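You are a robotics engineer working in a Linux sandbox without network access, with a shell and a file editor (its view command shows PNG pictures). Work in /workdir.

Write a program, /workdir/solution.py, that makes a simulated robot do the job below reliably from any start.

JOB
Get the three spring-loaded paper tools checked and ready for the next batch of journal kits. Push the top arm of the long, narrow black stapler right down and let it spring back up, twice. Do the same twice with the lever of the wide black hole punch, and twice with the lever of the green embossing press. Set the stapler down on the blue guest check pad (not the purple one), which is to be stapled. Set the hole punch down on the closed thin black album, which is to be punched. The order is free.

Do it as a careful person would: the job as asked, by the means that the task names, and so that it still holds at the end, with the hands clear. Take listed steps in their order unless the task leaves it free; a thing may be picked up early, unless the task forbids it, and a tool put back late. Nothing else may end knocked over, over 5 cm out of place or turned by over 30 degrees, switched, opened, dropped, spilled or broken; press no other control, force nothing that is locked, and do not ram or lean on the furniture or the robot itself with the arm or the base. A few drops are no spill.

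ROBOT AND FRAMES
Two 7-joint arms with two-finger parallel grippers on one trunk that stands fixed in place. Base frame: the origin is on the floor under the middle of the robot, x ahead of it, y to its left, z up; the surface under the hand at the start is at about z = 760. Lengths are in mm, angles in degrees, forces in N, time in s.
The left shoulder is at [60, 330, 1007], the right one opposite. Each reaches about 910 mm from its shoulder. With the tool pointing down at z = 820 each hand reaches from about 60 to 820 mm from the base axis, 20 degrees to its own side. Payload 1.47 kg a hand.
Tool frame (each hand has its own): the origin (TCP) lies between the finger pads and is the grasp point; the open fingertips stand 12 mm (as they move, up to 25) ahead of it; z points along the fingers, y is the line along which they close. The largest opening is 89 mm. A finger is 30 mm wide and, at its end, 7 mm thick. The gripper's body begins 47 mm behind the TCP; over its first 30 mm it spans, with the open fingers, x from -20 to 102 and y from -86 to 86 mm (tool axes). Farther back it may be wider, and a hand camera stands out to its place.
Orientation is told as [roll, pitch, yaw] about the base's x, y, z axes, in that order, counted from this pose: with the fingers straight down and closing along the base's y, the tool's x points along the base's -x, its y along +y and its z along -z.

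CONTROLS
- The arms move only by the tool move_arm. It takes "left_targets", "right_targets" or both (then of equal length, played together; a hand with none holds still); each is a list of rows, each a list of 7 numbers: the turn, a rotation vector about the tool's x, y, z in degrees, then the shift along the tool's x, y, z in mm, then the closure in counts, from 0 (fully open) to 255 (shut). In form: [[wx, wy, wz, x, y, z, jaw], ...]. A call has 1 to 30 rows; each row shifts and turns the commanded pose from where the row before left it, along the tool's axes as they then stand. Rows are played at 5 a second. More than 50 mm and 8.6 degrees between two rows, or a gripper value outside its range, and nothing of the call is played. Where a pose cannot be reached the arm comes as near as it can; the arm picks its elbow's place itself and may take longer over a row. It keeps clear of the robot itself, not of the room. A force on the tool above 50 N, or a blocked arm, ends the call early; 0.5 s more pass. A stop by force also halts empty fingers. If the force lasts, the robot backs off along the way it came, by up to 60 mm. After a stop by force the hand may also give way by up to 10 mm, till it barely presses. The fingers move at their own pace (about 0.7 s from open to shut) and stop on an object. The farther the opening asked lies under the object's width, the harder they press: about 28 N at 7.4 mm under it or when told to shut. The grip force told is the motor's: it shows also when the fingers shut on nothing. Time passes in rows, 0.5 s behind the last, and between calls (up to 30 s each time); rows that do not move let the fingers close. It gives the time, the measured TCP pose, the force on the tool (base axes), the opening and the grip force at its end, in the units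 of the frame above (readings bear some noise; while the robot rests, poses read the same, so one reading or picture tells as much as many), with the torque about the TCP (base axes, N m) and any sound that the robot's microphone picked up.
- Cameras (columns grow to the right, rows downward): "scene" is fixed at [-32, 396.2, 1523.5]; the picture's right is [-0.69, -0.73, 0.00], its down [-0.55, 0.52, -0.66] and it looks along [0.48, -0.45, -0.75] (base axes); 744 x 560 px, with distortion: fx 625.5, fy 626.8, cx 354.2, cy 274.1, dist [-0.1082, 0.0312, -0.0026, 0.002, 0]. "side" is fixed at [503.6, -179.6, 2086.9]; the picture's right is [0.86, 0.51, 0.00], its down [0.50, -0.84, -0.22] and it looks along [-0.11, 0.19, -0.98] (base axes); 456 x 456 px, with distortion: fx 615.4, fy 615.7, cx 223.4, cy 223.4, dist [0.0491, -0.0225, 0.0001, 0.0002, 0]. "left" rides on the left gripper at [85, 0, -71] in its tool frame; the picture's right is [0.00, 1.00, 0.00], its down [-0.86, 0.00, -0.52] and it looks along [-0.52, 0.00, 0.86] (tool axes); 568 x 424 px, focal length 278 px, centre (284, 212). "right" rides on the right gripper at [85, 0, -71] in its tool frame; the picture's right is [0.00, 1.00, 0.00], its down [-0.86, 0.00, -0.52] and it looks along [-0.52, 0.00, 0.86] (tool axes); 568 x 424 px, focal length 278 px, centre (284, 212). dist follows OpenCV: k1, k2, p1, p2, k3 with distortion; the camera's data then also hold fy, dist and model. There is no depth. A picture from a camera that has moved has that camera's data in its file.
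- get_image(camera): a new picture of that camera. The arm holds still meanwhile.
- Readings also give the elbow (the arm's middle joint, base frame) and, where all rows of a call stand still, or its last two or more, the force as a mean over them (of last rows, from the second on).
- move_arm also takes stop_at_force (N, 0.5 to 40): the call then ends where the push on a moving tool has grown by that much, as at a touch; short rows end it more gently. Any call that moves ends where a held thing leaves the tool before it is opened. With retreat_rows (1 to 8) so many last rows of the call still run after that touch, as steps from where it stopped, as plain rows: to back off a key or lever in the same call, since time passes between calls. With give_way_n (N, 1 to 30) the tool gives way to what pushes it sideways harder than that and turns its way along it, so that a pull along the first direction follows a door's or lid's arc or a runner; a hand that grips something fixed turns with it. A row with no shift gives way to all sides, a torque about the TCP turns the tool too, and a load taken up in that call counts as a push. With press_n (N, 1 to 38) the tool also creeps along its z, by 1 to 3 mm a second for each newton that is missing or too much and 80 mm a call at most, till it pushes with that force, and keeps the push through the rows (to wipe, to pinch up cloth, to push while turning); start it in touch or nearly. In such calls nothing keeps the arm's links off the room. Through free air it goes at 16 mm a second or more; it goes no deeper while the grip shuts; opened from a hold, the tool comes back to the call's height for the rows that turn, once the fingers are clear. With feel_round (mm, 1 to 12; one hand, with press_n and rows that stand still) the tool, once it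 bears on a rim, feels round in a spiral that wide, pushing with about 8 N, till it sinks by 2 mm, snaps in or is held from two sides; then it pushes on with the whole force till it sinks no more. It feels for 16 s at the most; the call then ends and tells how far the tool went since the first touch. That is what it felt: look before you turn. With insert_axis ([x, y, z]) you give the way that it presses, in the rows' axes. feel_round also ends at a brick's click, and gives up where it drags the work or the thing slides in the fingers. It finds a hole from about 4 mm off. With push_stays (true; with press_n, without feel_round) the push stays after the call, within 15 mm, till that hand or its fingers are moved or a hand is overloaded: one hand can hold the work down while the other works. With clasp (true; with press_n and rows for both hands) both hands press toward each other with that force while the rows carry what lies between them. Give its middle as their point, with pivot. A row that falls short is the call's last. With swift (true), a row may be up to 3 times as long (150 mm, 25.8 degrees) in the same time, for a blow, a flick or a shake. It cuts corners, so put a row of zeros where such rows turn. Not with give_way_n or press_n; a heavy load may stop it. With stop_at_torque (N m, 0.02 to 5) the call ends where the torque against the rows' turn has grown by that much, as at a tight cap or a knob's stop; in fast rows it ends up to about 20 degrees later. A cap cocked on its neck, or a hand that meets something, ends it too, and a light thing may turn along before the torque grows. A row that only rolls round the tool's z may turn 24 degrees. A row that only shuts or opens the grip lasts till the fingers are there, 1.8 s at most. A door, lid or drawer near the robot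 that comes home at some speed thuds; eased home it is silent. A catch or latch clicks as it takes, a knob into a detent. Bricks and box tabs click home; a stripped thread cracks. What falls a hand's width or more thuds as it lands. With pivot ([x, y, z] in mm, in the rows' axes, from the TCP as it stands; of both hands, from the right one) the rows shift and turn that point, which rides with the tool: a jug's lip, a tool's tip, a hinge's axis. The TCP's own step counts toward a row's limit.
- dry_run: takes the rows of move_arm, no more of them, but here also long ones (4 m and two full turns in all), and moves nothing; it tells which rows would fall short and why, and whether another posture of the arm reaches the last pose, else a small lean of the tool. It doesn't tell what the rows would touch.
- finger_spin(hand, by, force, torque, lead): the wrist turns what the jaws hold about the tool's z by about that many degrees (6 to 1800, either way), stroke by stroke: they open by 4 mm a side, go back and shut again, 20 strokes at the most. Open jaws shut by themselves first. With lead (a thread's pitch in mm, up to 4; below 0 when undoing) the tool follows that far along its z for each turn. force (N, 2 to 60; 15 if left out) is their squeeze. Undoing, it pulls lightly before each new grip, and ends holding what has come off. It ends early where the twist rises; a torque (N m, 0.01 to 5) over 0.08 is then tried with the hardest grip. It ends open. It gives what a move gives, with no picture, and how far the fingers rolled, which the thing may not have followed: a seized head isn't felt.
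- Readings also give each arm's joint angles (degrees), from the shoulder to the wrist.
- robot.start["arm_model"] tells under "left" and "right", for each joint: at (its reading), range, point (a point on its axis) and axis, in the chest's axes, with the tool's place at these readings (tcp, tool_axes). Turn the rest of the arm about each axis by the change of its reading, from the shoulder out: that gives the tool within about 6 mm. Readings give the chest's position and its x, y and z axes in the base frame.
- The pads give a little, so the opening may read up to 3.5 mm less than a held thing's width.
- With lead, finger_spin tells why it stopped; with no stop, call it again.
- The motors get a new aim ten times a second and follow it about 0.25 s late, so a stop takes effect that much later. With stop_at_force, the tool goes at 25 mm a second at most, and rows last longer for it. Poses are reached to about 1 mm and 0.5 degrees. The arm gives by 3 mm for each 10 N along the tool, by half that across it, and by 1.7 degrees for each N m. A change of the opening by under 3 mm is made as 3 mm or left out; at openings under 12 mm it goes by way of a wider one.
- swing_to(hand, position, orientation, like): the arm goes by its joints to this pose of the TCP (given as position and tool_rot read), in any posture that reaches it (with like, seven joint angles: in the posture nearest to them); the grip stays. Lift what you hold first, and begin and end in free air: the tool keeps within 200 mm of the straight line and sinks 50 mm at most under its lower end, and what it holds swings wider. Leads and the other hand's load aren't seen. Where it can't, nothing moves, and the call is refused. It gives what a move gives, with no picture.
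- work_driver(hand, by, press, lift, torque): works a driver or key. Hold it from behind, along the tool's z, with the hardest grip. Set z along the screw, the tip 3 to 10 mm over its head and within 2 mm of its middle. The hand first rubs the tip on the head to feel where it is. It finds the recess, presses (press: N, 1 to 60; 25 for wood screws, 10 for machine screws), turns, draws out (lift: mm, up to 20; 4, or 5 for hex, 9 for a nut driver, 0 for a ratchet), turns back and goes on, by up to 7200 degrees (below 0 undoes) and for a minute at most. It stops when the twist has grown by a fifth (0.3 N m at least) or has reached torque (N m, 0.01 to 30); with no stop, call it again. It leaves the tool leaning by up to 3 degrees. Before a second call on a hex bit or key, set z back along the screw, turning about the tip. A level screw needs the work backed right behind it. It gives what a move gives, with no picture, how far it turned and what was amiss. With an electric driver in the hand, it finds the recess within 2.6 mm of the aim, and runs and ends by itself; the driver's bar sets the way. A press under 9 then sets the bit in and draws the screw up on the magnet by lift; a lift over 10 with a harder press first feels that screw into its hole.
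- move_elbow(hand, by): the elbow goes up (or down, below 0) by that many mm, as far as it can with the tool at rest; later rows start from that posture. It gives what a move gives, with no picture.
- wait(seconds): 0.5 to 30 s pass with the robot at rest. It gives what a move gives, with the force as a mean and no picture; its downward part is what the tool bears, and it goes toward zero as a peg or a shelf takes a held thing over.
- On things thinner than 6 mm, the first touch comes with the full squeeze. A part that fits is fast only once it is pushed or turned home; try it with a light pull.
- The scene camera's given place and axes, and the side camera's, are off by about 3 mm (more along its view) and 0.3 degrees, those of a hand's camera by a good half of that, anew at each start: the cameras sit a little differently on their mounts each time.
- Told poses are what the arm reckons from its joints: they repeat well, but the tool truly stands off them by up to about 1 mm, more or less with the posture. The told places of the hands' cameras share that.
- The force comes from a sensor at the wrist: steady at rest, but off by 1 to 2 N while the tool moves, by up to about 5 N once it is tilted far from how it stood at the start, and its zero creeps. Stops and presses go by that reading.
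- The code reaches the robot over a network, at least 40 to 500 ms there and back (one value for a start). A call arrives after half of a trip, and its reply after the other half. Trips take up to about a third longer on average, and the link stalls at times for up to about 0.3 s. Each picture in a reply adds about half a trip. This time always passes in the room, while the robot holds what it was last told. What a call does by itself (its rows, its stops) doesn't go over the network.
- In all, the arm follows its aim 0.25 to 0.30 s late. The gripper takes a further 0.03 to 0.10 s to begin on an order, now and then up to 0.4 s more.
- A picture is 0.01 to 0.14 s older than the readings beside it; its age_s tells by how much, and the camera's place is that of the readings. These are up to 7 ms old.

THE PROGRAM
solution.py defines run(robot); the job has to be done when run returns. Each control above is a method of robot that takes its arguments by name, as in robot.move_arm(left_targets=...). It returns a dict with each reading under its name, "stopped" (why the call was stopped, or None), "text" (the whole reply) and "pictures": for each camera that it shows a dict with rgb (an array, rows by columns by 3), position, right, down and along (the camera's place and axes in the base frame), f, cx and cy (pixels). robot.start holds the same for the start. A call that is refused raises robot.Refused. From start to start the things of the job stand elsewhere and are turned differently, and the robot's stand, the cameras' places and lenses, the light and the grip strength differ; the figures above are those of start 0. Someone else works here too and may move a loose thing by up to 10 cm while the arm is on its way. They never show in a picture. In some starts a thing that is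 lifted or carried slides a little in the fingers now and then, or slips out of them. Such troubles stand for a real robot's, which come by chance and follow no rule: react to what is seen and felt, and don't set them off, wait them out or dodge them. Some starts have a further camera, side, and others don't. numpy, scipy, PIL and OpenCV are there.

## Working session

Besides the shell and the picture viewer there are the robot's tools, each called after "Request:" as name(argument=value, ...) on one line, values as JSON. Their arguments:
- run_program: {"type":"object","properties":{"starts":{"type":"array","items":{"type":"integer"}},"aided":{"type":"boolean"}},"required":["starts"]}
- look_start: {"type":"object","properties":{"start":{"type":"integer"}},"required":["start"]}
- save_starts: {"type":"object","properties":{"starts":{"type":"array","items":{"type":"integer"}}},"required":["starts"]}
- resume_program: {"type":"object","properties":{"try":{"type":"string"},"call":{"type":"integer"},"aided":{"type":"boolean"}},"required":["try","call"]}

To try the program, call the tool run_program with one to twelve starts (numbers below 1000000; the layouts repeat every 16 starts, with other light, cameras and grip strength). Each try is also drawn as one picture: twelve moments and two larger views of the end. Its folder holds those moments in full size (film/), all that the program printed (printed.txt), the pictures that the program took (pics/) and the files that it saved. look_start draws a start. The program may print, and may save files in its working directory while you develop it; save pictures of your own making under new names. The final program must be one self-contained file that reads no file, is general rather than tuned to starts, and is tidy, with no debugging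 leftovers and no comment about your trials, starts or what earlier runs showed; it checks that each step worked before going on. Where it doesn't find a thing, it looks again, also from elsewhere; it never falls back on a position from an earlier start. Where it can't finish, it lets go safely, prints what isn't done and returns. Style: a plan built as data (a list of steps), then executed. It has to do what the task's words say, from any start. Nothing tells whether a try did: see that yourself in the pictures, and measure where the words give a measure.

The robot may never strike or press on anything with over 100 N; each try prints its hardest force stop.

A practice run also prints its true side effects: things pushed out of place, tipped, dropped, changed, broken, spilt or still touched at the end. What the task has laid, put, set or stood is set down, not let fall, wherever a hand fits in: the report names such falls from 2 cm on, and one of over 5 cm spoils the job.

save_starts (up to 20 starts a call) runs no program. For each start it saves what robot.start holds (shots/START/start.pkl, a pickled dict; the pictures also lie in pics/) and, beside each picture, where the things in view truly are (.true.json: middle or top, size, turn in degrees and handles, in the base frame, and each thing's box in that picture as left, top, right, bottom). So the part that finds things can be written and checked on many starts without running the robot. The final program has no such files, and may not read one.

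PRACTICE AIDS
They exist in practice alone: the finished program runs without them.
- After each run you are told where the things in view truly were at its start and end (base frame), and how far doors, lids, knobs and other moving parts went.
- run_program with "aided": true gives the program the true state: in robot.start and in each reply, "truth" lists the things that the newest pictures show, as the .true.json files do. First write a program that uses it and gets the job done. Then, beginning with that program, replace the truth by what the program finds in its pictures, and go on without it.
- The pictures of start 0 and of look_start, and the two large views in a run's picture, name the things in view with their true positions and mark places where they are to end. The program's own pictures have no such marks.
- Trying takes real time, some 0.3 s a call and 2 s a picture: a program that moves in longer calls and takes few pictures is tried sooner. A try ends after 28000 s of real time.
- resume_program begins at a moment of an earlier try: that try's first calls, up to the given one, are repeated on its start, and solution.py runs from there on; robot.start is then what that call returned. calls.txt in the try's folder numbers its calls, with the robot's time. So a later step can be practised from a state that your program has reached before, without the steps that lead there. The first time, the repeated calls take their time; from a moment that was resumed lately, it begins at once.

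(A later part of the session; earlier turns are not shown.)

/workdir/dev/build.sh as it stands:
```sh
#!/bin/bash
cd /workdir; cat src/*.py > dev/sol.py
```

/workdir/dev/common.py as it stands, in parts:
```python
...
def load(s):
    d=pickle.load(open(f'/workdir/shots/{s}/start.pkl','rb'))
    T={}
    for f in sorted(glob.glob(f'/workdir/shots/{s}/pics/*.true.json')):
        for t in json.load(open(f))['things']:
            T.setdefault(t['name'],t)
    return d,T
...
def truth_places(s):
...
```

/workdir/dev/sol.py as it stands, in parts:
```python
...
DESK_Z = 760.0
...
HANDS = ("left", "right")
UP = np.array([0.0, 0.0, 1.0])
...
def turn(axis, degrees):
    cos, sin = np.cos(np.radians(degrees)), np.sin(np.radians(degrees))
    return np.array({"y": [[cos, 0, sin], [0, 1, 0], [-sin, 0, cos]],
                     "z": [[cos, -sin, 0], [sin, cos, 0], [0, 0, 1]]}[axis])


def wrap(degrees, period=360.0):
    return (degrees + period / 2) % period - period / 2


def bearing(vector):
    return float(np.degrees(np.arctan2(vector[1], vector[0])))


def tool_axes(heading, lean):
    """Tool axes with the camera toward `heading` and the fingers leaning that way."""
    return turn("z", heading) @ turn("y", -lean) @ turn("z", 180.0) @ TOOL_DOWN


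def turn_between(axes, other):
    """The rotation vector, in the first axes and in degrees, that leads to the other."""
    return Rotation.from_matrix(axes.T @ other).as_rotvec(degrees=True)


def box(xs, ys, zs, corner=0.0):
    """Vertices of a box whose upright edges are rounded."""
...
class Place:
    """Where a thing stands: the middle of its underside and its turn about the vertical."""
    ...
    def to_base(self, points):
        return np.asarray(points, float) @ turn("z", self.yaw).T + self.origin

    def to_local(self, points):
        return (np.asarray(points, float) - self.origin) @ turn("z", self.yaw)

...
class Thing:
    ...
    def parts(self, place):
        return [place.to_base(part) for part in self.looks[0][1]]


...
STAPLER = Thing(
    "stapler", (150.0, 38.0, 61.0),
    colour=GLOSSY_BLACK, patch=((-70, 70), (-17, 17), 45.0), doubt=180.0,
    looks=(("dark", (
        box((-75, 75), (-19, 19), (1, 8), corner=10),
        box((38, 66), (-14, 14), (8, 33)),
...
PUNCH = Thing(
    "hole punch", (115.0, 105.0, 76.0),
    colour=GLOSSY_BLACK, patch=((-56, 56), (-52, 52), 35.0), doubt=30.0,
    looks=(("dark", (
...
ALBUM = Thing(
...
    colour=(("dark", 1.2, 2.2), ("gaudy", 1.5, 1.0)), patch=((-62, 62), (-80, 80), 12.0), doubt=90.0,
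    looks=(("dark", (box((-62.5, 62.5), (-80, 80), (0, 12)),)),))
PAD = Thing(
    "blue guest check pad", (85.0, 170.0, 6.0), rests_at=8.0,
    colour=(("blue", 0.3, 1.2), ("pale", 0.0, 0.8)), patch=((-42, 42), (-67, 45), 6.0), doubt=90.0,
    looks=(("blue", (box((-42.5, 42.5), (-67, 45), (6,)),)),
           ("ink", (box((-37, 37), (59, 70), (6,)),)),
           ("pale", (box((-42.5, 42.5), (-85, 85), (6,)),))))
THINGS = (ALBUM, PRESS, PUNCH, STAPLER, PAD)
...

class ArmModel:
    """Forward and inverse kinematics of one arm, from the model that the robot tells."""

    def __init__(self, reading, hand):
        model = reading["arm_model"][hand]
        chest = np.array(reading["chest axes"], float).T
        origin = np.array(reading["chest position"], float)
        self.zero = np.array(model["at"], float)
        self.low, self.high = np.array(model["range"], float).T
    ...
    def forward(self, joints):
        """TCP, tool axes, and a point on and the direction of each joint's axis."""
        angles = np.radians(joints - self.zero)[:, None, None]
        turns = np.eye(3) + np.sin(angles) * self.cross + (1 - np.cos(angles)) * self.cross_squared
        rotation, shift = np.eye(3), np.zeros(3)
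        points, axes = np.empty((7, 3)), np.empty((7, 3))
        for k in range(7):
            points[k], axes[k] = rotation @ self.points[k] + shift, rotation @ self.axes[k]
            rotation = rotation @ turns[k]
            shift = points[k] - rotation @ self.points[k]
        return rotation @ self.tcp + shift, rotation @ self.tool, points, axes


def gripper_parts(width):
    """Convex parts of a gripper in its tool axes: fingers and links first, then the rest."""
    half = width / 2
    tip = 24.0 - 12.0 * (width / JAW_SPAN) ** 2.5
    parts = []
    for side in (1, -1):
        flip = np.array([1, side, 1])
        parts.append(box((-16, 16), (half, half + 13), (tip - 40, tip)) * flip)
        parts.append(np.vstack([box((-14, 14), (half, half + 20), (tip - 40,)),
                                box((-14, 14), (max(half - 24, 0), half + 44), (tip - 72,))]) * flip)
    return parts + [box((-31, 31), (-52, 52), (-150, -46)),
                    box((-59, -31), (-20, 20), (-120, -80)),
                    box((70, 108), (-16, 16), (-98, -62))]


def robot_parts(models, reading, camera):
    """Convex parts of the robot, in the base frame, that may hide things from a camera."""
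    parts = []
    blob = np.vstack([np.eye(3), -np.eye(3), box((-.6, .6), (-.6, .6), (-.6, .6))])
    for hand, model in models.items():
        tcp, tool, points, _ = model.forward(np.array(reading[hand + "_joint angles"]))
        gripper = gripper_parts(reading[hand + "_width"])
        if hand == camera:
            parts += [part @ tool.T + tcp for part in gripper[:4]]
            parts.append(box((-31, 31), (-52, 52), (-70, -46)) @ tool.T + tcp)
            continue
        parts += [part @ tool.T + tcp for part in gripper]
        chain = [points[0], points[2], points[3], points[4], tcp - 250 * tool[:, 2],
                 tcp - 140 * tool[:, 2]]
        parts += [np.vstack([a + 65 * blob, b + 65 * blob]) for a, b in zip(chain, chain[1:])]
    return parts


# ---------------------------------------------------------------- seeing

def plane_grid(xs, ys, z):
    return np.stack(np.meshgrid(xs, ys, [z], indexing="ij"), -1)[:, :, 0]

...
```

```bash
cd /workdir
python3 - <<'E'
s=open('src/c_arm.py').read()
s=s.replace('''        return rotation @ self.tcp + shift, rotation @ self.tool, points, axes
''','''        return rotation @ self.tcp + shift, rotation @ self.tool, points, axes

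    def inverse(self, pose, joints, rounds):
        """Joint angles for a pose, reached from the given ones, or None."""
        for done in range(rounds):
            tcp, tool, points, axes = self.forward(joints)
            error = np.append(pose[0] - tcp, 200 * Rotation.from_matrix(pose[1] @ tool.T).as_rotvec())
            if np.linalg.norm(error) < 1.0 and done >= rounds // 3:
                return joints
            jacobian = np.vstack([np.cross(axes, tcp - points).T, 200 * axes.T])
            solve = jacobian.T @ np.linalg.inv(jacobian @ jacobian.T + 100 * np.eye(6))
            wish = (np.maximum(self.low + 30 - joints, 0) - np.maximum(joints - self.high + 30, 0)
                    - 0.15 * SWIVEL * joints) * (0.3 if done < rounds // 2 else 0.0)
            step = np.degrees(solve @ error) + wish - solve @ (jacobian @ wish)
            joints = np.clip(joints + step / max(1.0, np.abs(step).max() / 25), self.low + 4, self.high - 4)
        return None

    def strain(self, joints):
        """How awkward a posture is; infinite where the arm would meet the robot or the desk."""
        tcp, tool, points, _ = self.forward(joints)
        elbow, wrist = points[3], points[4]
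        outer = np.array([tcp - 30 * tool[:, 2], tcp - 110 * tool[:, 2], tcp - 230 * tool[:, 2],
                          tcp + tool @ [65, 0, -80], wrist])
        room = np.inf
        for x, y, top, radius in TRUNK_POSTS:
            for point in (*outer, (elbow + wrist) / 2)[:6 if top > 1500 else 5]:
                room = min(room, np.hypot(np.hypot(point[0] - x, point[1] - y),
                                          max(point[2] - top, 0)) - radius - 55)
        stretch = np.linalg.norm(wrist - self.shoulder)
        if room < 15 or stretch > 643 or min(wrist[2], elbow[2]) < DESK_Z + 95:
            return np.inf
        margins = np.minimum(joints - self.low, self.high - joints)
        return float(2 * (np.maximum(1 - margins / 30, 0) ** 2).sum() + (SWIVEL * (joints / 120) ** 2).sum()
                     + max(1 - room / 90, 0) ** 2 + max((stretch - 590) / 40, 0) ** 2
                     + max((DESK_Z + 170 - wrist[2]) / 60, 0) ** 2)

    def postures(self, pose):
        """The workable postures for a pose as (strain, joints), the easiest first."""
        aim = bearing(pose[0] - 200 * pose[1][:, 2] - self.shoulder)
        ready = [np.array([base, -10.0, 0, 100, 0, 70, 0]) for base in np.arange(-150.0, 151, 15)]
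        ready = min(ready, key=lambda q: abs(wrap(bearing(self.forward(q)[0] - self.shoulder) - aim)))
        found = []
        for bend, roll in itertools.product((0, -70, 70), (-110, 0, 110)):
            joints = self.inverse(pose, ready + [0, 0, 0, 0, bend, 0, roll], 36)
            if joints is not None and all(np.abs(joints - other).max() > 40 for _, other in found):
                found.append((self.strain(joints), joints))
        return sorted((entry for entry in found if entry[0] < np.inf), key=lambda entry: entry[0])

    def follow(self, joints, poses):
        """The postures along a row of poses, or None if one of them is not workable."""
        track = []
        for pose in poses:
            joints = self.inverse(pose, joints, 9)
            if joints is None or self.strain(joints) == np.inf:
                return None
            track.append(joints)
        return track
''')
s=s.replace('''class ArmModel:''','''SWIVEL = np.array([0.0, 0.0, 1.0, 0.0, 0.4, 0.0, 0.0])      # joints best kept near zero
TRUNK_POSTS = ((60, 330, 1070, 65), (60, -330, 1070, 65), (20, 0, 2000, 30))    # x, y, top, radius


class ArmModel:''')
open('src/c_arm.py','w').write(s)
E
cat > src/e_plan.py <<'E'
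# ---------------------------------------------------------------- choosing hands, grips and ways

def dotted(parts):
    """Points spread over some convex parts."""
    dots = [share * part[:, None] + (1 - share) * part for part in parts for share in (0.25, 0.5)]
    return np.unique(np.round(np.vstack([dot.reshape(-1, 3) for dot in dots]) / 4), axis=0) * 4


def clearance(points, obstacles):
    """The least distance from some points to the parts of the given things."""
    least = np.inf
    for thing, place in obstacles.items():
        local = place.to_local(points)
        for part in thing.looks[0][1]:
            outside = np.maximum(np.maximum(part.min(0) - local, local - part.max(0)), 0)
            least = min(least, np.linalg.norm(outside, axis=-1).min())
    return least


def arm_is_clear(model, track, obstacles):
    """Whether wrist and forearm keep off the obstacles in all these postures."""
    spots = []
    for joints in track:
        tcp, tool, points, _ = model.forward(joints)
        spots += [tcp - 170 * tool[:, 2], tcp - 240 * tool[:, 2], points[4], 0.7 * points[4] + 0.3 * points[3]]
    return clearance(np.array(spots), obstacles) > 70


def line(start, end, step=40.0, twist=7.5):
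    """Evenly spaced poses on the straight way from one pose to another, without the first."""
    rotation = turn_between(start[1], end[1])
    count = int(max(1, np.ceil(np.linalg.norm(end[0] - start[0]) / step),
                    np.ceil(np.linalg.norm(rotation) / twist)))
    return [(start[0] + share * (end[0] - start[0]),
             start[1] @ Rotation.from_rotvec(share * rotation, degrees=True).as_matrix())
            for share in np.arange(1, count + 1) / count]


def shifted(pose, shift):
    return pose[0] + shift, pose[1]


def overhead(pose):
    """The pose in free air, above and behind a working pose, where swings begin and end."""
    back = pose[0] - 60 * pose[1][:, 2]
    return np.array([back[0], back[1], max(pose[0][2], DESK_Z + 210)]), pose[1]


@dataclass(frozen=True)
class Grip:
    """A way to take a thing, in the thing's axes."""
    point: tuple         # of the TCP
    heading: float
    lean: float
    entry: tuple         # where the TCP comes from, counted from the point
    opening: float
    width: float         # what the opening reads when the thing is held
    cost: float

    def pose(self, place):
        return place.to_base(self.point), tool_axes(place.yaw + self.heading, self.lean)

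    def entry_pose(self, place):
        return place.to_base(np.add(self.point, self.entry)), self.pose(place)[1]

    def hand_dots(self, width):
        """Points on the gripper, in the thing's axes."""
        return dotted(gripper_parts(width)) @ tool_axes(self.heading, self.lean).T + self.point


def stapler_grips():
    """Across the top arm; a leaning hand reaches farther and holds nearer to its own end."""
    for heading, (lean, along, height, cost) in itertools.product(
            (0.0, 180.0), ((0, 0, 42, 0.3), (25, 4, 44, 0.0), (40, 14, 46, 0.3), (52, 24, 47, 0.8))):
        ahead = turn("z", heading)[:, 0]
        yield Grip(tuple(height * UP - along * ahead), heading, lean,
                   tuple(65 * UP - 20 * ahead), opening=72.0, width=34.0, cost=cost)


def punch_grips():
    """From either side across the rear block, one finger between the base and the lever."""
    finger, tip, floor, roof, side = 30.0, 22.0, 19.3, 57.0, 53.5
    for heading, (lean, cost) in itertools.product((0.0, 180.0), ((64, 0.0), (57, 0.3), (50, 0.9))):
        axes, ahead = tool_axes(heading, lean), turn("z", heading)[:, 0]
        depth = (roof - floor - finger / np.sin(np.radians(lean))) * np.tan(np.radians(lean))
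        low_corner = np.array([0.0, 21.0, floor]) - (side - depth) * ahead
        yield Grip(tuple(low_corner + axes @ [finger / 2, 0, -tip]), heading, lean,
                   tuple(-48 * ahead), opening=66.0, width=44.0, cost=cost)


@dataclass(frozen=True, eq=False)
class Load:
    """A thing that is to be carried."""
    thing: Thing
    grips: tuple
    weight: float
    turns: tuple         # (turn relative to what it is set on, cost)


STAPLER_LOAD = Load(STAPLER, tuple(stapler_grips()), 2.0, tuple(
    (base + off, abs(off) / 8) for base in (90, -90) for off in (0, 8, -8)))
PUNCH_LOAD = Load(PUNCH, tuple(punch_grips()), 4.0, tuple(
    (base + off, abs(off) / 12) for base in (0, 90, 180, 270) for off in (0, 15, -15, 30, -30)))


def seat(support, place, angle):
    """The place of a thing that stands in the middle of a support."""
    return Place(place.x, place.y, place.z + support.size[2], wrap(place.yaw + angle))


def route(start, goal, height, via, spin):
    """Places along a level way at some height, from above the start to above the goal."""
    corners = np.array([(start.x, start.y), *via, (goal.x, goal.y)])
    walked = np.append(0, np.cumsum(np.linalg.norm(np.diff(corners, axis=0), axis=1) + 1e-6))
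    count = int(max(walked[-1] / 22, abs(spin) / 6, 1)) + 1
    return [Place(*(np.interp(share * walked[-1], walked, corners[:, k]) for k in (0, 1)),
                  height, start.yaw + share * spin) for share in np.linspace(0, 1, count + 1)]


def routes(start, goal):
    """Ways from start to goal, the low and the short ones first."""
    low = max(start.z, goal.z) + 20
    middle = np.array([start.x + goal.x, start.y + goal.y]) / 2
    across = turn("z", bearing(goal.origin - start.origin))[:2, 1]
    vias = [[]] + [[middle + off * across] for off in (50, -50, 100, -100, 160, -160)
                   if min(start.x, goal.x) < (middle + off * across)[0] < max(start.x, goal.x)]
    short = wrap(goal.yaw - start.yaw)
    for height, via in [(low, via) for via in vias] + [(DESK_Z + 85, []), (DESK_Z + 120, [])]:
        for spin in (short, short - np.copysign(360, short)):
            if abs(spin) < 270:
                yield route(start, goal, height, via, spin)


def clear_route(model, joints, load, grip, start, goal, obstacles):
    """The first way along which the arm gets the load past the obstacles, with its postures."""
    dots = np.vstack([grip.hand_dots(grip.width), dotted([box(
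        *((-size / 2, size / 2) for size in load.thing.size[:2]), (0, load.thing.size[2]))])])
    for places in routes(start, goal):
        if clearance(np.vstack([place.to_base(dots) for place in places]), obstacles) < 15:
            continue
        track = model.follow(joints, [grip.pose(place) for place in (*places, goal)])
        if track and arm_is_clear(model, track, obstacles):
            return places, track
    return None, None


@dataclass(frozen=True, eq=False)
class Carry:
    hand: str
    grip: Grip
    angle: float         # the load's turn relative to its support
    posture: np.ndarray  # of the arm overhead, before it goes down to the load
    cost: float


def hand_fits(grip, place, obstacles):
    """Whether the open hand gets to and from a grip without meeting an obstacle."""
    dots = grip.hand_dots(grip.opening)
    return clearance(np.vstack([place.to_base(dots + share * np.array(grip.entry))
                                for share in (0.0, 0.5, 1.0)]), obstacles) > 9


def plan_carries(models, load, start, goals, obstacles):
    """Workable ways to carry the load to one of the goals {angle: (place, cost)}, best first."""
    plans = []
    for (hand, model), grip in itertools.product(models.items(), load.grips):
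        if not hand_fits(grip, start, obstacles):
            continue
        entry = grip.entry_pose(start)
        for strain, joints in model.postures(grip.pose(start))[:2]:
            way_in = model.follow(joints, [entry, *line(entry, overhead(entry), 70.0)])
            if not way_in or not arm_is_clear(model, [joints, *way_in], obstacles):
                continue
            for angle, (goal, cost) in goals.items():
                tcp, tool = grip.pose(goal)
                sideways = abs(wrap(goal.yaw + grip.heading - bearing(tcp - model.shoulder)))
                if (np.linalg.norm(tcp - 247 * tool[:, 2] - model.shoulder) < 715
                        and hand_fits(grip, goal, obstacles)):
                    plans.append((strain + grip.cost + cost + (sideways / 90) ** 2,
                                  hand, grip, angle, joints, way_in[-1]))
    carries = []
    for cost, hand, grip, angle, joints, posture in sorted(plans, key=lambda plan: plan[0])[:60]:
        if len(carries) >= 3 and cost > carries[2].cost:
            break
        places, track = clear_route(models[hand], joints, load, grip, start, goals[angle][0], obstacles)
        if places:
            cost += max(map(models[hand].strain, track)) + 2.0 * (places[0].z > DESK_Z + 50)
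            carries = sorted([*carries, Carry(hand, grip, angle, posture, cost)], key=lambda c: c.cost)
    return carries


E
dev/build.sh
cat > dev/t_plan.py <<'E'
import sys,time; sys.path.insert(0,'/workdir/dev')
from common import *
from sol import *
np.set_printoptions(precision=0,suppress=True,linewidth=200)
for s in map(int,sys.argv[1:]):
    d,_=load(s); T=truth_places(s)
    models={h:ArmModel(d,h) for h in HANDS}
    K={th:T[th.name] for th in THINGS}
    for L,sup in((STAPLER_LOAD,PAD),(PUNCH_LOAD,ALBUM)):
        t0=time.time()
        goals={a:(seat(sup,K[sup],a),c) for a,c in L.turns}
        obs={t:p for t,p in K.items() if t not in (L.thing,PAD,ALBUM)}
        cs=plan_carries(models,L,K[L.thing],goals,obs)
        if not cs: print(s,L.thing.name,'NONE',time.time()-t0); continue
        c=cs[0]; m=models[c.hand]
        j=m.follow(c.posture,line(overhead(c.grip.entry_pose(K[L.thing])),c.grip.pose(K[L.thing])))[-1]
        pl,tr=clear_route(m,j,L,c.grip,K[L.thing],goals[c.angle][0],obs)
        print(s,L.thing.name[:6],len(cs),c.hand,c.grip.heading,c.grip.lean,c.angle,f'{c.cost:.1f}',pl and (pl[0].z-760,round(pl[-1].yaw-pl[0].yaw),j,tr[-1]),f'{time.time()-t0:.0f}s',flush=True)
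        K[L.thing]=goals[c.angle][0]
E
export OMP_NUM_THREADS=1; (python3 dev/t_plan.py $(seq 0 7) > /tmp/a.txt &  python3 dev/t_plan.py $(seq 8 15) > /tmp/b.txt; wait); cat /tmp/a.txt /tmp/b.txt | sed 's/array//g'
```

```text
0 staple 7 left 0.0 25 90 0.1 (34.0, 102, ([   7.,    3.,   -2.,  144.,   23.,   54., -150.]), ([ 33.,  30.,  -6., 112.,  26.,  15., -32.])) 1s
0 hole p 4 left 0.0 64 270 1.8 (32.0, -75, ([ 79.,  42.,  -7.,  99., -27.,  96., 157.]), ([  68.,   31.,  -17.,  118., -108.,   41.,  151.])) 2s
1 staple 5 left 180.0 52 -90 1.3 (34.0, -12, ([ 14.,  34.,   4., 135.,  -6., -41.,  -1.]), ([ 11.,  67.,  21.,  67., -17.,  -1.,  -9.])) 1s
1 hole p 8 right 0.0 57 270 1.0 (32.0, 71, ([ 41.,  37.,   5., 103., -51.,  82., 147.]), ([  19.,   37.,   -4.,  102., -135.,   19.,  149.])) 1s
2 staple 10 left 0.0 25 90 0.1 (34.0, 90, ([   9.,   -1.,   -2.,  149.,   29.,   49., -142.]), ([ 25.,  34.,  -5., 105.,  29.,  20., -40.])) 1s
2 hole p 3 left 180.0 50 255 4.9 (120.0, 166, ([   9.,   38.,   13.,   98.,   16.,   89., -155.]), ([ 67.,  75., -52.,  70.,  39.,  13.,  24.])) 2s
3 staple 6 left 180.0 40 -90 0.7 (34.0, 12, ([-17.,  38.,  44., 125.,  21.,  -9., -57.]), ([ 11.,  59.,  12.,  70.,  15.,  15., -36.])) 1s
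3 hole p 5 right 180.0 57 90 1.1 (32.0, 4, ([ 50.,  11.,   5., 147., -94.,  53., 153.]), ([ 23.,  55., -11.,  76., -92.,  18., 116.])) 1s
4 staple 9 left 180.0 25 -90 0.1 (34.0, 109, ([  32.,    3.,   -4.,  144.,   30.,   49., -140.]), ([ 33.,  37., -10., 100.,  30.,  21., -35.])) 1s
4 hole p 10 right 180.0 50 90 3.2 (32.0, -16, ([ 35.,  28.,  32., 167.,  51., -68.,  -0.]), ([ 40.,  33.,   5., 130.,  60., -42., -21.])) 1s
5 staple 6 right 0.0 25 90 0.5 (34.0, -64, ([ 75.,  37.,  -8., 100., -26.,  27.,  63.]), ([ 43.,  45., -16.,  83., -17.,  44.,  79.])) 1s
5 hole p 6 right 0.0 50 0 1.9 (32.0, -68, ([  14.,   44.,    4.,   87.,   28.,   89., -148.]), ([ -12.,   35.,    0.,  103.,   55.,   66., -133.])) 1s
6 staple 6 left 0.0 25 90 0.1 (34.0, -130, ([ 23.,  22.,   5., 117., -27.,  58., 139.]), ([ 16.,  55.,  19.,  71., -20.,  32.,   3.])) 1s
6 hole p 5 left 0.0 64 270 1.0 (32.0, -68, ([ 73.,  45.,  -1.,  94., -37.,  96., 153.]), ([ 62.,  52., -18.,  84., -90.,  33., 130.])) 2s
7 staple 4 left 180.0 25 -90 0.1 (34.0, -121, ([ 29.,  33.,   1., 100., -27.,  61., 131.]), ([ 10.,  50.,  20.,  80., -18.,  28.,  -2.])) 1s
7 hole punch NONE 0.41571664810180664
8 staple 4 left 180.0 25 -90 0.2 (34.0, -7, ([ -5.,  15.,   5., 134.,  52.,  14., -79.]), ([ 20.,  55.,  -1.,  68.,  13.,  34., -26.])) 1s
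8 hole p 3 left 180.0 50 90 1.5 (32.0, -16, ([ 48.,   7.,   7., 149., -89.,  46., 147.]), ([ 44.,  48.,  -6.,  85., -78.,  25., 106.])) 1s
9 staple 3 left 180.0 25 -90 0.1 (34.0, 68, ([ -19.,   32.,    0.,  102.,   23.,   63., -137.]), ([ 19.,  51.,  -4.,  74.,  21.,  32., -35.])) 1s
9 hole p 4 right 0.0 57 270 1.4 (32.0, -30, ([  55.,   21.,    6.,  131., -129.,   37.,  152.]), ([  38.,   39.,   -7.,  101., -108.,   27.,  135.])) 1s
10 staple 6 left 180.0 25 -90 0.1 (34.0, 49, ([ -24.,    8.,   -1.,  138.,   32.,   48., -135.]), ([ 19.,  42.,  -1.,  91.,  20.,  25., -35.])) 1s
10 hole p 3 right 0.0 50 270 1.5 (32.0, 15, ([ 68.,  40.,  -2.,  98., -65.,  55., 126.]), ([  39.,   35.,  -16.,  105., -111.,   12.,  133.])) 1s
11 staple 6 left 0.0 0 90 0.5 (34.0, -1, ([-15.,  -3.,   7., 152.,   1.,  31., -43.]), ([ 21.,  52.,   5.,  65.,  -4.,  63., -10.])) 1s
11 hole p 7 left 0.0 50 270 3.5 (32.0, 81, ([  21.,   19.,    3.,  131.,   91.,   41., -140.]), ([ 80.,  56., -36.,  86., 140., -23., -82.])) 3s
12 staple 5 left 0.0 25 90 0.1 (34.0, 78, ([  22.,    1.,   -4.,  148.,   40.,   41., -128.]), ([ 36.,  54., -11.,  71.,  21.,  32., -19.])) 1s
12 hole p 5 left 0.0 50 180 1.5 (32.0, -20, ([ 65.,  35.,   3., 106., -65.,  60., 132.]), ([ 58.,  53.,  -8.,  75., -63.,  37., 103.])) 0s
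13 staple 4 left 180.0 25 -90 0.2 (34.0, 4, ([ 20.,  12.,   8., 141.,  53.,   5., -65.]), ([ 22.,  55.,  -3.,  68.,  16.,  34., -27.])) 1s
13 hole p 3 left 0.0 50 270 1.4 (32.0, -24, ([ 60.,  24.,   8., 123., -68.,  60., 141.]), ([ 44.,  44., -11.,  91., -83.,  20., 111.])) 1s
14 staple 4 left 180.0 25 -90 0.2 (34.0, -175, ([ -9.,  27.,   3., 109., -22.,  64., 146.]), ([ -7.,  52.,  26.,  79., -16.,  31., -18.])) 1s
14 hole p 7 left 180.0 50 75 3.4 (32.0, 30, ([  7.,  26., -24., 163., -44., -62.,   4.]), ([ 71.,  76., -58.,  76.,  42.,  15.,  29.])) 1s
15 staple 3 left 0.0 0 90 0.3 (34.0, 31, ([ 26.,   3.,   6., 145.,  -0.,  32., -35.]), ([ 27.,  41.,  -1.,  84.,   1.,  55., -11.])) 1s
15 hole punch NONE 0.017269134521484375
```

```bash
cd /workdir; ls; ls src dev runs; cat src/a_head.py src/b_things.py
```

```text
dev
pics
runs
shots
solution.py
src
start0
view
dev:
build.sh
common.py
ex1.py
ex2.py
ex3.py
ex4.py
lib.py
sheet.py
sol.py
t_find.py
t_map.py
t_ov.py
t_plan.py

runs:
002_start0
003_start0
004_start0
006_start0

src:
a_head.py
b_things.py
c_arm.py
d_see.py
e_plan.py
"""Work the stapler, the hole punch and the embossing press twice each, then set the
stapler on the blue guest check pad and the hole punch on the black album.

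Things are found by fitting their outlines to the pictures, levers are pressed by feel,
and every step is checked before the next one begins.  Units: mm, degrees, N, s.
"""
import copy
import itertools
from dataclasses import dataclass, replace

import cv2
import numpy as np
from scipy.spatial.transform import Rotation

DESK_Z = 760.0
DESK_AREA = ((200.0, 1020.0), (-560.0, 640.0))
JAW_SPAN = 88.8
HANDS = ("left", "right")
UP = np.array([0.0, 0.0, 1.0])
TOOL_DOWN = np.diag([-1.0, 1.0, -1.0])


class StepFailed(Exception):
    """An attempt at a step did not work."""


# ---------------------------------------------------------------- geometry

def turn(axis, degrees):
    cos, sin = np.cos(np.radians(degrees)), np.sin(np.radians(degrees))
    return np.array({"y": [[cos, 0, sin], [0, 1, 0], [-sin, 0, cos]],
                     "z": [[cos, -sin, 0], [sin, cos, 0], [0, 0, 1]]}[axis])


def wrap(degrees, period=360.0):
    return (degrees + period / 2) % period - period / 2


def bearing(vector):
    return float(np.degrees(np.arctan2(vector[1], vector[0])))


def tool_axes(heading, lean):
    """Tool axes with the camera toward `heading` and the fingers leaning that way."""
    return turn("z", heading) @ turn("y", -lean) @ turn("z", 180.0) @ TOOL_DOWN


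def turn_between(axes, other):
    """The rotation vector, in the first axes and in degrees, that leads to the other."""
    return Rotation.from_matrix(axes.T @ other).as_rotvec(degrees=True)


def box(xs, ys, zs, corner=0.0):
    """Vertices of a box whose upright edges are rounded."""
    plan = []
    for quarter, (x, y) in enumerate(((1, 1), (0, 1), (0, 0), (1, 0))):
        for angle in np.radians(90.0 * quarter + np.array([0, 30, 60, 90] if corner else [0])):
            plan.append((xs[x] + corner * (np.cos(angle) + 1 - 2 * x),
                         ys[y] + corner * (np.sin(angle) + 1 - 2 * y)))
    return np.array([(x, y, z) for x, y in plan for z in zs], float)


def mirrored(axis, *points):
    """The points together with their mirror images across the given axis."""
    points = np.array(points, float)
    return np.vstack([points, points * np.where(np.arange(3) == axis, -1, 1)])


@dataclass(frozen=True)
class Place:
    """Where a thing stands: the middle of its underside and its turn about the vertical."""
    x: float
    y: float
    z: float
    yaw: float

    @property
    def origin(self):
        return np.array([self.x, self.y, self.z])

    def to_base(self, points):
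        return np.asarray(points, float) @ turn("z", self.yaw).T + self.origin

    def to_local(self, points):
        return (np.asarray(points, float) - self.origin) @ turn("z", self.yaw)

    def distance(self, other):
        return float(np.hypot(self.x - other.x, self.y - other.y))


# ---------------------------------------------------------------- the things

@dataclass(frozen=True, eq=False)
class Thing:
    """A thing in its own axes, with the origin in the middle of its underside."""
    name: str
    size: tuple          # length along x, length along y, height
    looks: tuple         # (tint, convex parts that stand out by this tint), the main one first
    colour: tuple        # (tint, value that rules the thing out, value that suits it fully)
    patch: tuple         # x range, y range and height of a level patch of that colour
    doubt: float         # the patch tells the thing's turn up to multiples of this angle
    period: float = 360.0
    rests_at: float = 0.0    # height of its underside above the desk

    def parts(self, place):
        return [place.to_base(part) for part in self.looks[0][1]]


GLOSSY_BLACK = (("dark", 0.2, 1.0), ("gaudy", 1.3, 0.8))

STAPLER = Thing(
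    "stapler", (150.0, 38.0, 61.0),
    colour=GLOSSY_BLACK, patch=((-70, 70), (-17, 17), 45.0), doubt=180.0,
    looks=(("dark", (
        box((-75, 75), (-19, 19), (1, 8), corner=10),
        box((38, 66), (-14, 14), (8, 33)),
        mirrored(1, (-69, 6, 49), (-69, 6, 56), (-62, 15, 47), (-62, 14, 57), (-55, 7, 61),
                 (-25, 17.5, 44), (-25, 17, 55), (-25, 7, 61), (15, 17.5, 38), (15, 17, 50),
                 (15, 7, 56), (66, 16, 30), (66, 15, 39), (64, 7, 44), (71, 6, 31), (71, 6, 39)),
    )),))

PUNCH = Thing(
    "hole punch", (115.0, 105.0, 76.0),
    colour=GLOSSY_BLACK, patch=((-56, 56), (-52, 52), 35.0), doubt=30.0,
    looks=(("dark", (
        box((-57, 57), (-52, 52), (1, 13.5), corner=10),
        box((-52, 52), (-1, 43.5), (14, 36.5), corner=4),
        mirrored(0, (53, 31, 36), (53, 28, 41), (53, 12, 53), (53, -2, 60), (53, -2, 55),
                 (25, 28, 42), (25, 12, 55), (25, -2, 63)),
        mirrored(0, (53, -2, 60), (53, -2, 55), (25, -2, 63), (53, -22, 67), (25, -22, 70),
                 (52, -44, 71), (52, -44, 66), (25, -47, 75), (25, -47, 68)),
    )),))

PRESS_PARTS = (
    box((-49, 49), (-74, 74), (1, 8)),
    box((-15, 15), (33, 67), (8, 42)),
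    mirrored(0, (7, 55, 24), (7, 55, 35), (7, -35, 42), (7, -33, 53)),
    mirrored(0, (5, -26, 50), (5, -36, 50), (5, -31, 78), (5, -41, 76)),
    mirrored(0, (5, -33, 81), (5, -39, 73), (5, -71, 95), (5, -75, 84)))

PRESS = Thing(
    "embossing press", (100.0, 150.0, 96.0),
    colour=(("green", 0.2, 0.9), ("dark", -0.8, 0.0)), patch=((-49, 49), (-74, 74), 8.0), doubt=180.0,
    looks=(("green", PRESS_PARTS), ("dark", PRESS_PARTS),
           ("brass", (box((-20, 20), (-51, -11), (10, 31), corner=20),))))

ALBUM = Thing(
    "black album", (125.0, 160.0, 12.0), period=180.0,
    colour=(("dark", 1.2, 2.2), ("gaudy", 1.5, 1.0)), patch=((-62, 62), (-80, 80), 12.0), doubt=90.0,
    looks=(("dark", (box((-62.5, 62.5), (-80, 80), (0, 12)),)),))

PAD = Thing(
    "blue guest check pad", (85.0, 170.0, 6.0), rests_at=8.0,
    colour=(("blue", 0.3, 1.2), ("pale", 0.0, 0.8)), patch=((-42, 42), (-67, 45), 6.0), doubt=90.0,
    looks=(("blue", (box((-42.5, 42.5), (-67, 45), (6,)),)),
           ("ink", (box((-37, 37), (59, 70), (6,)),)),
           ("pale", (box((-42.5, 42.5), (-85, 85), (6,)),))))

THINGS = (ALBUM, PRESS, PUNCH, STAPLER, PAD)
```

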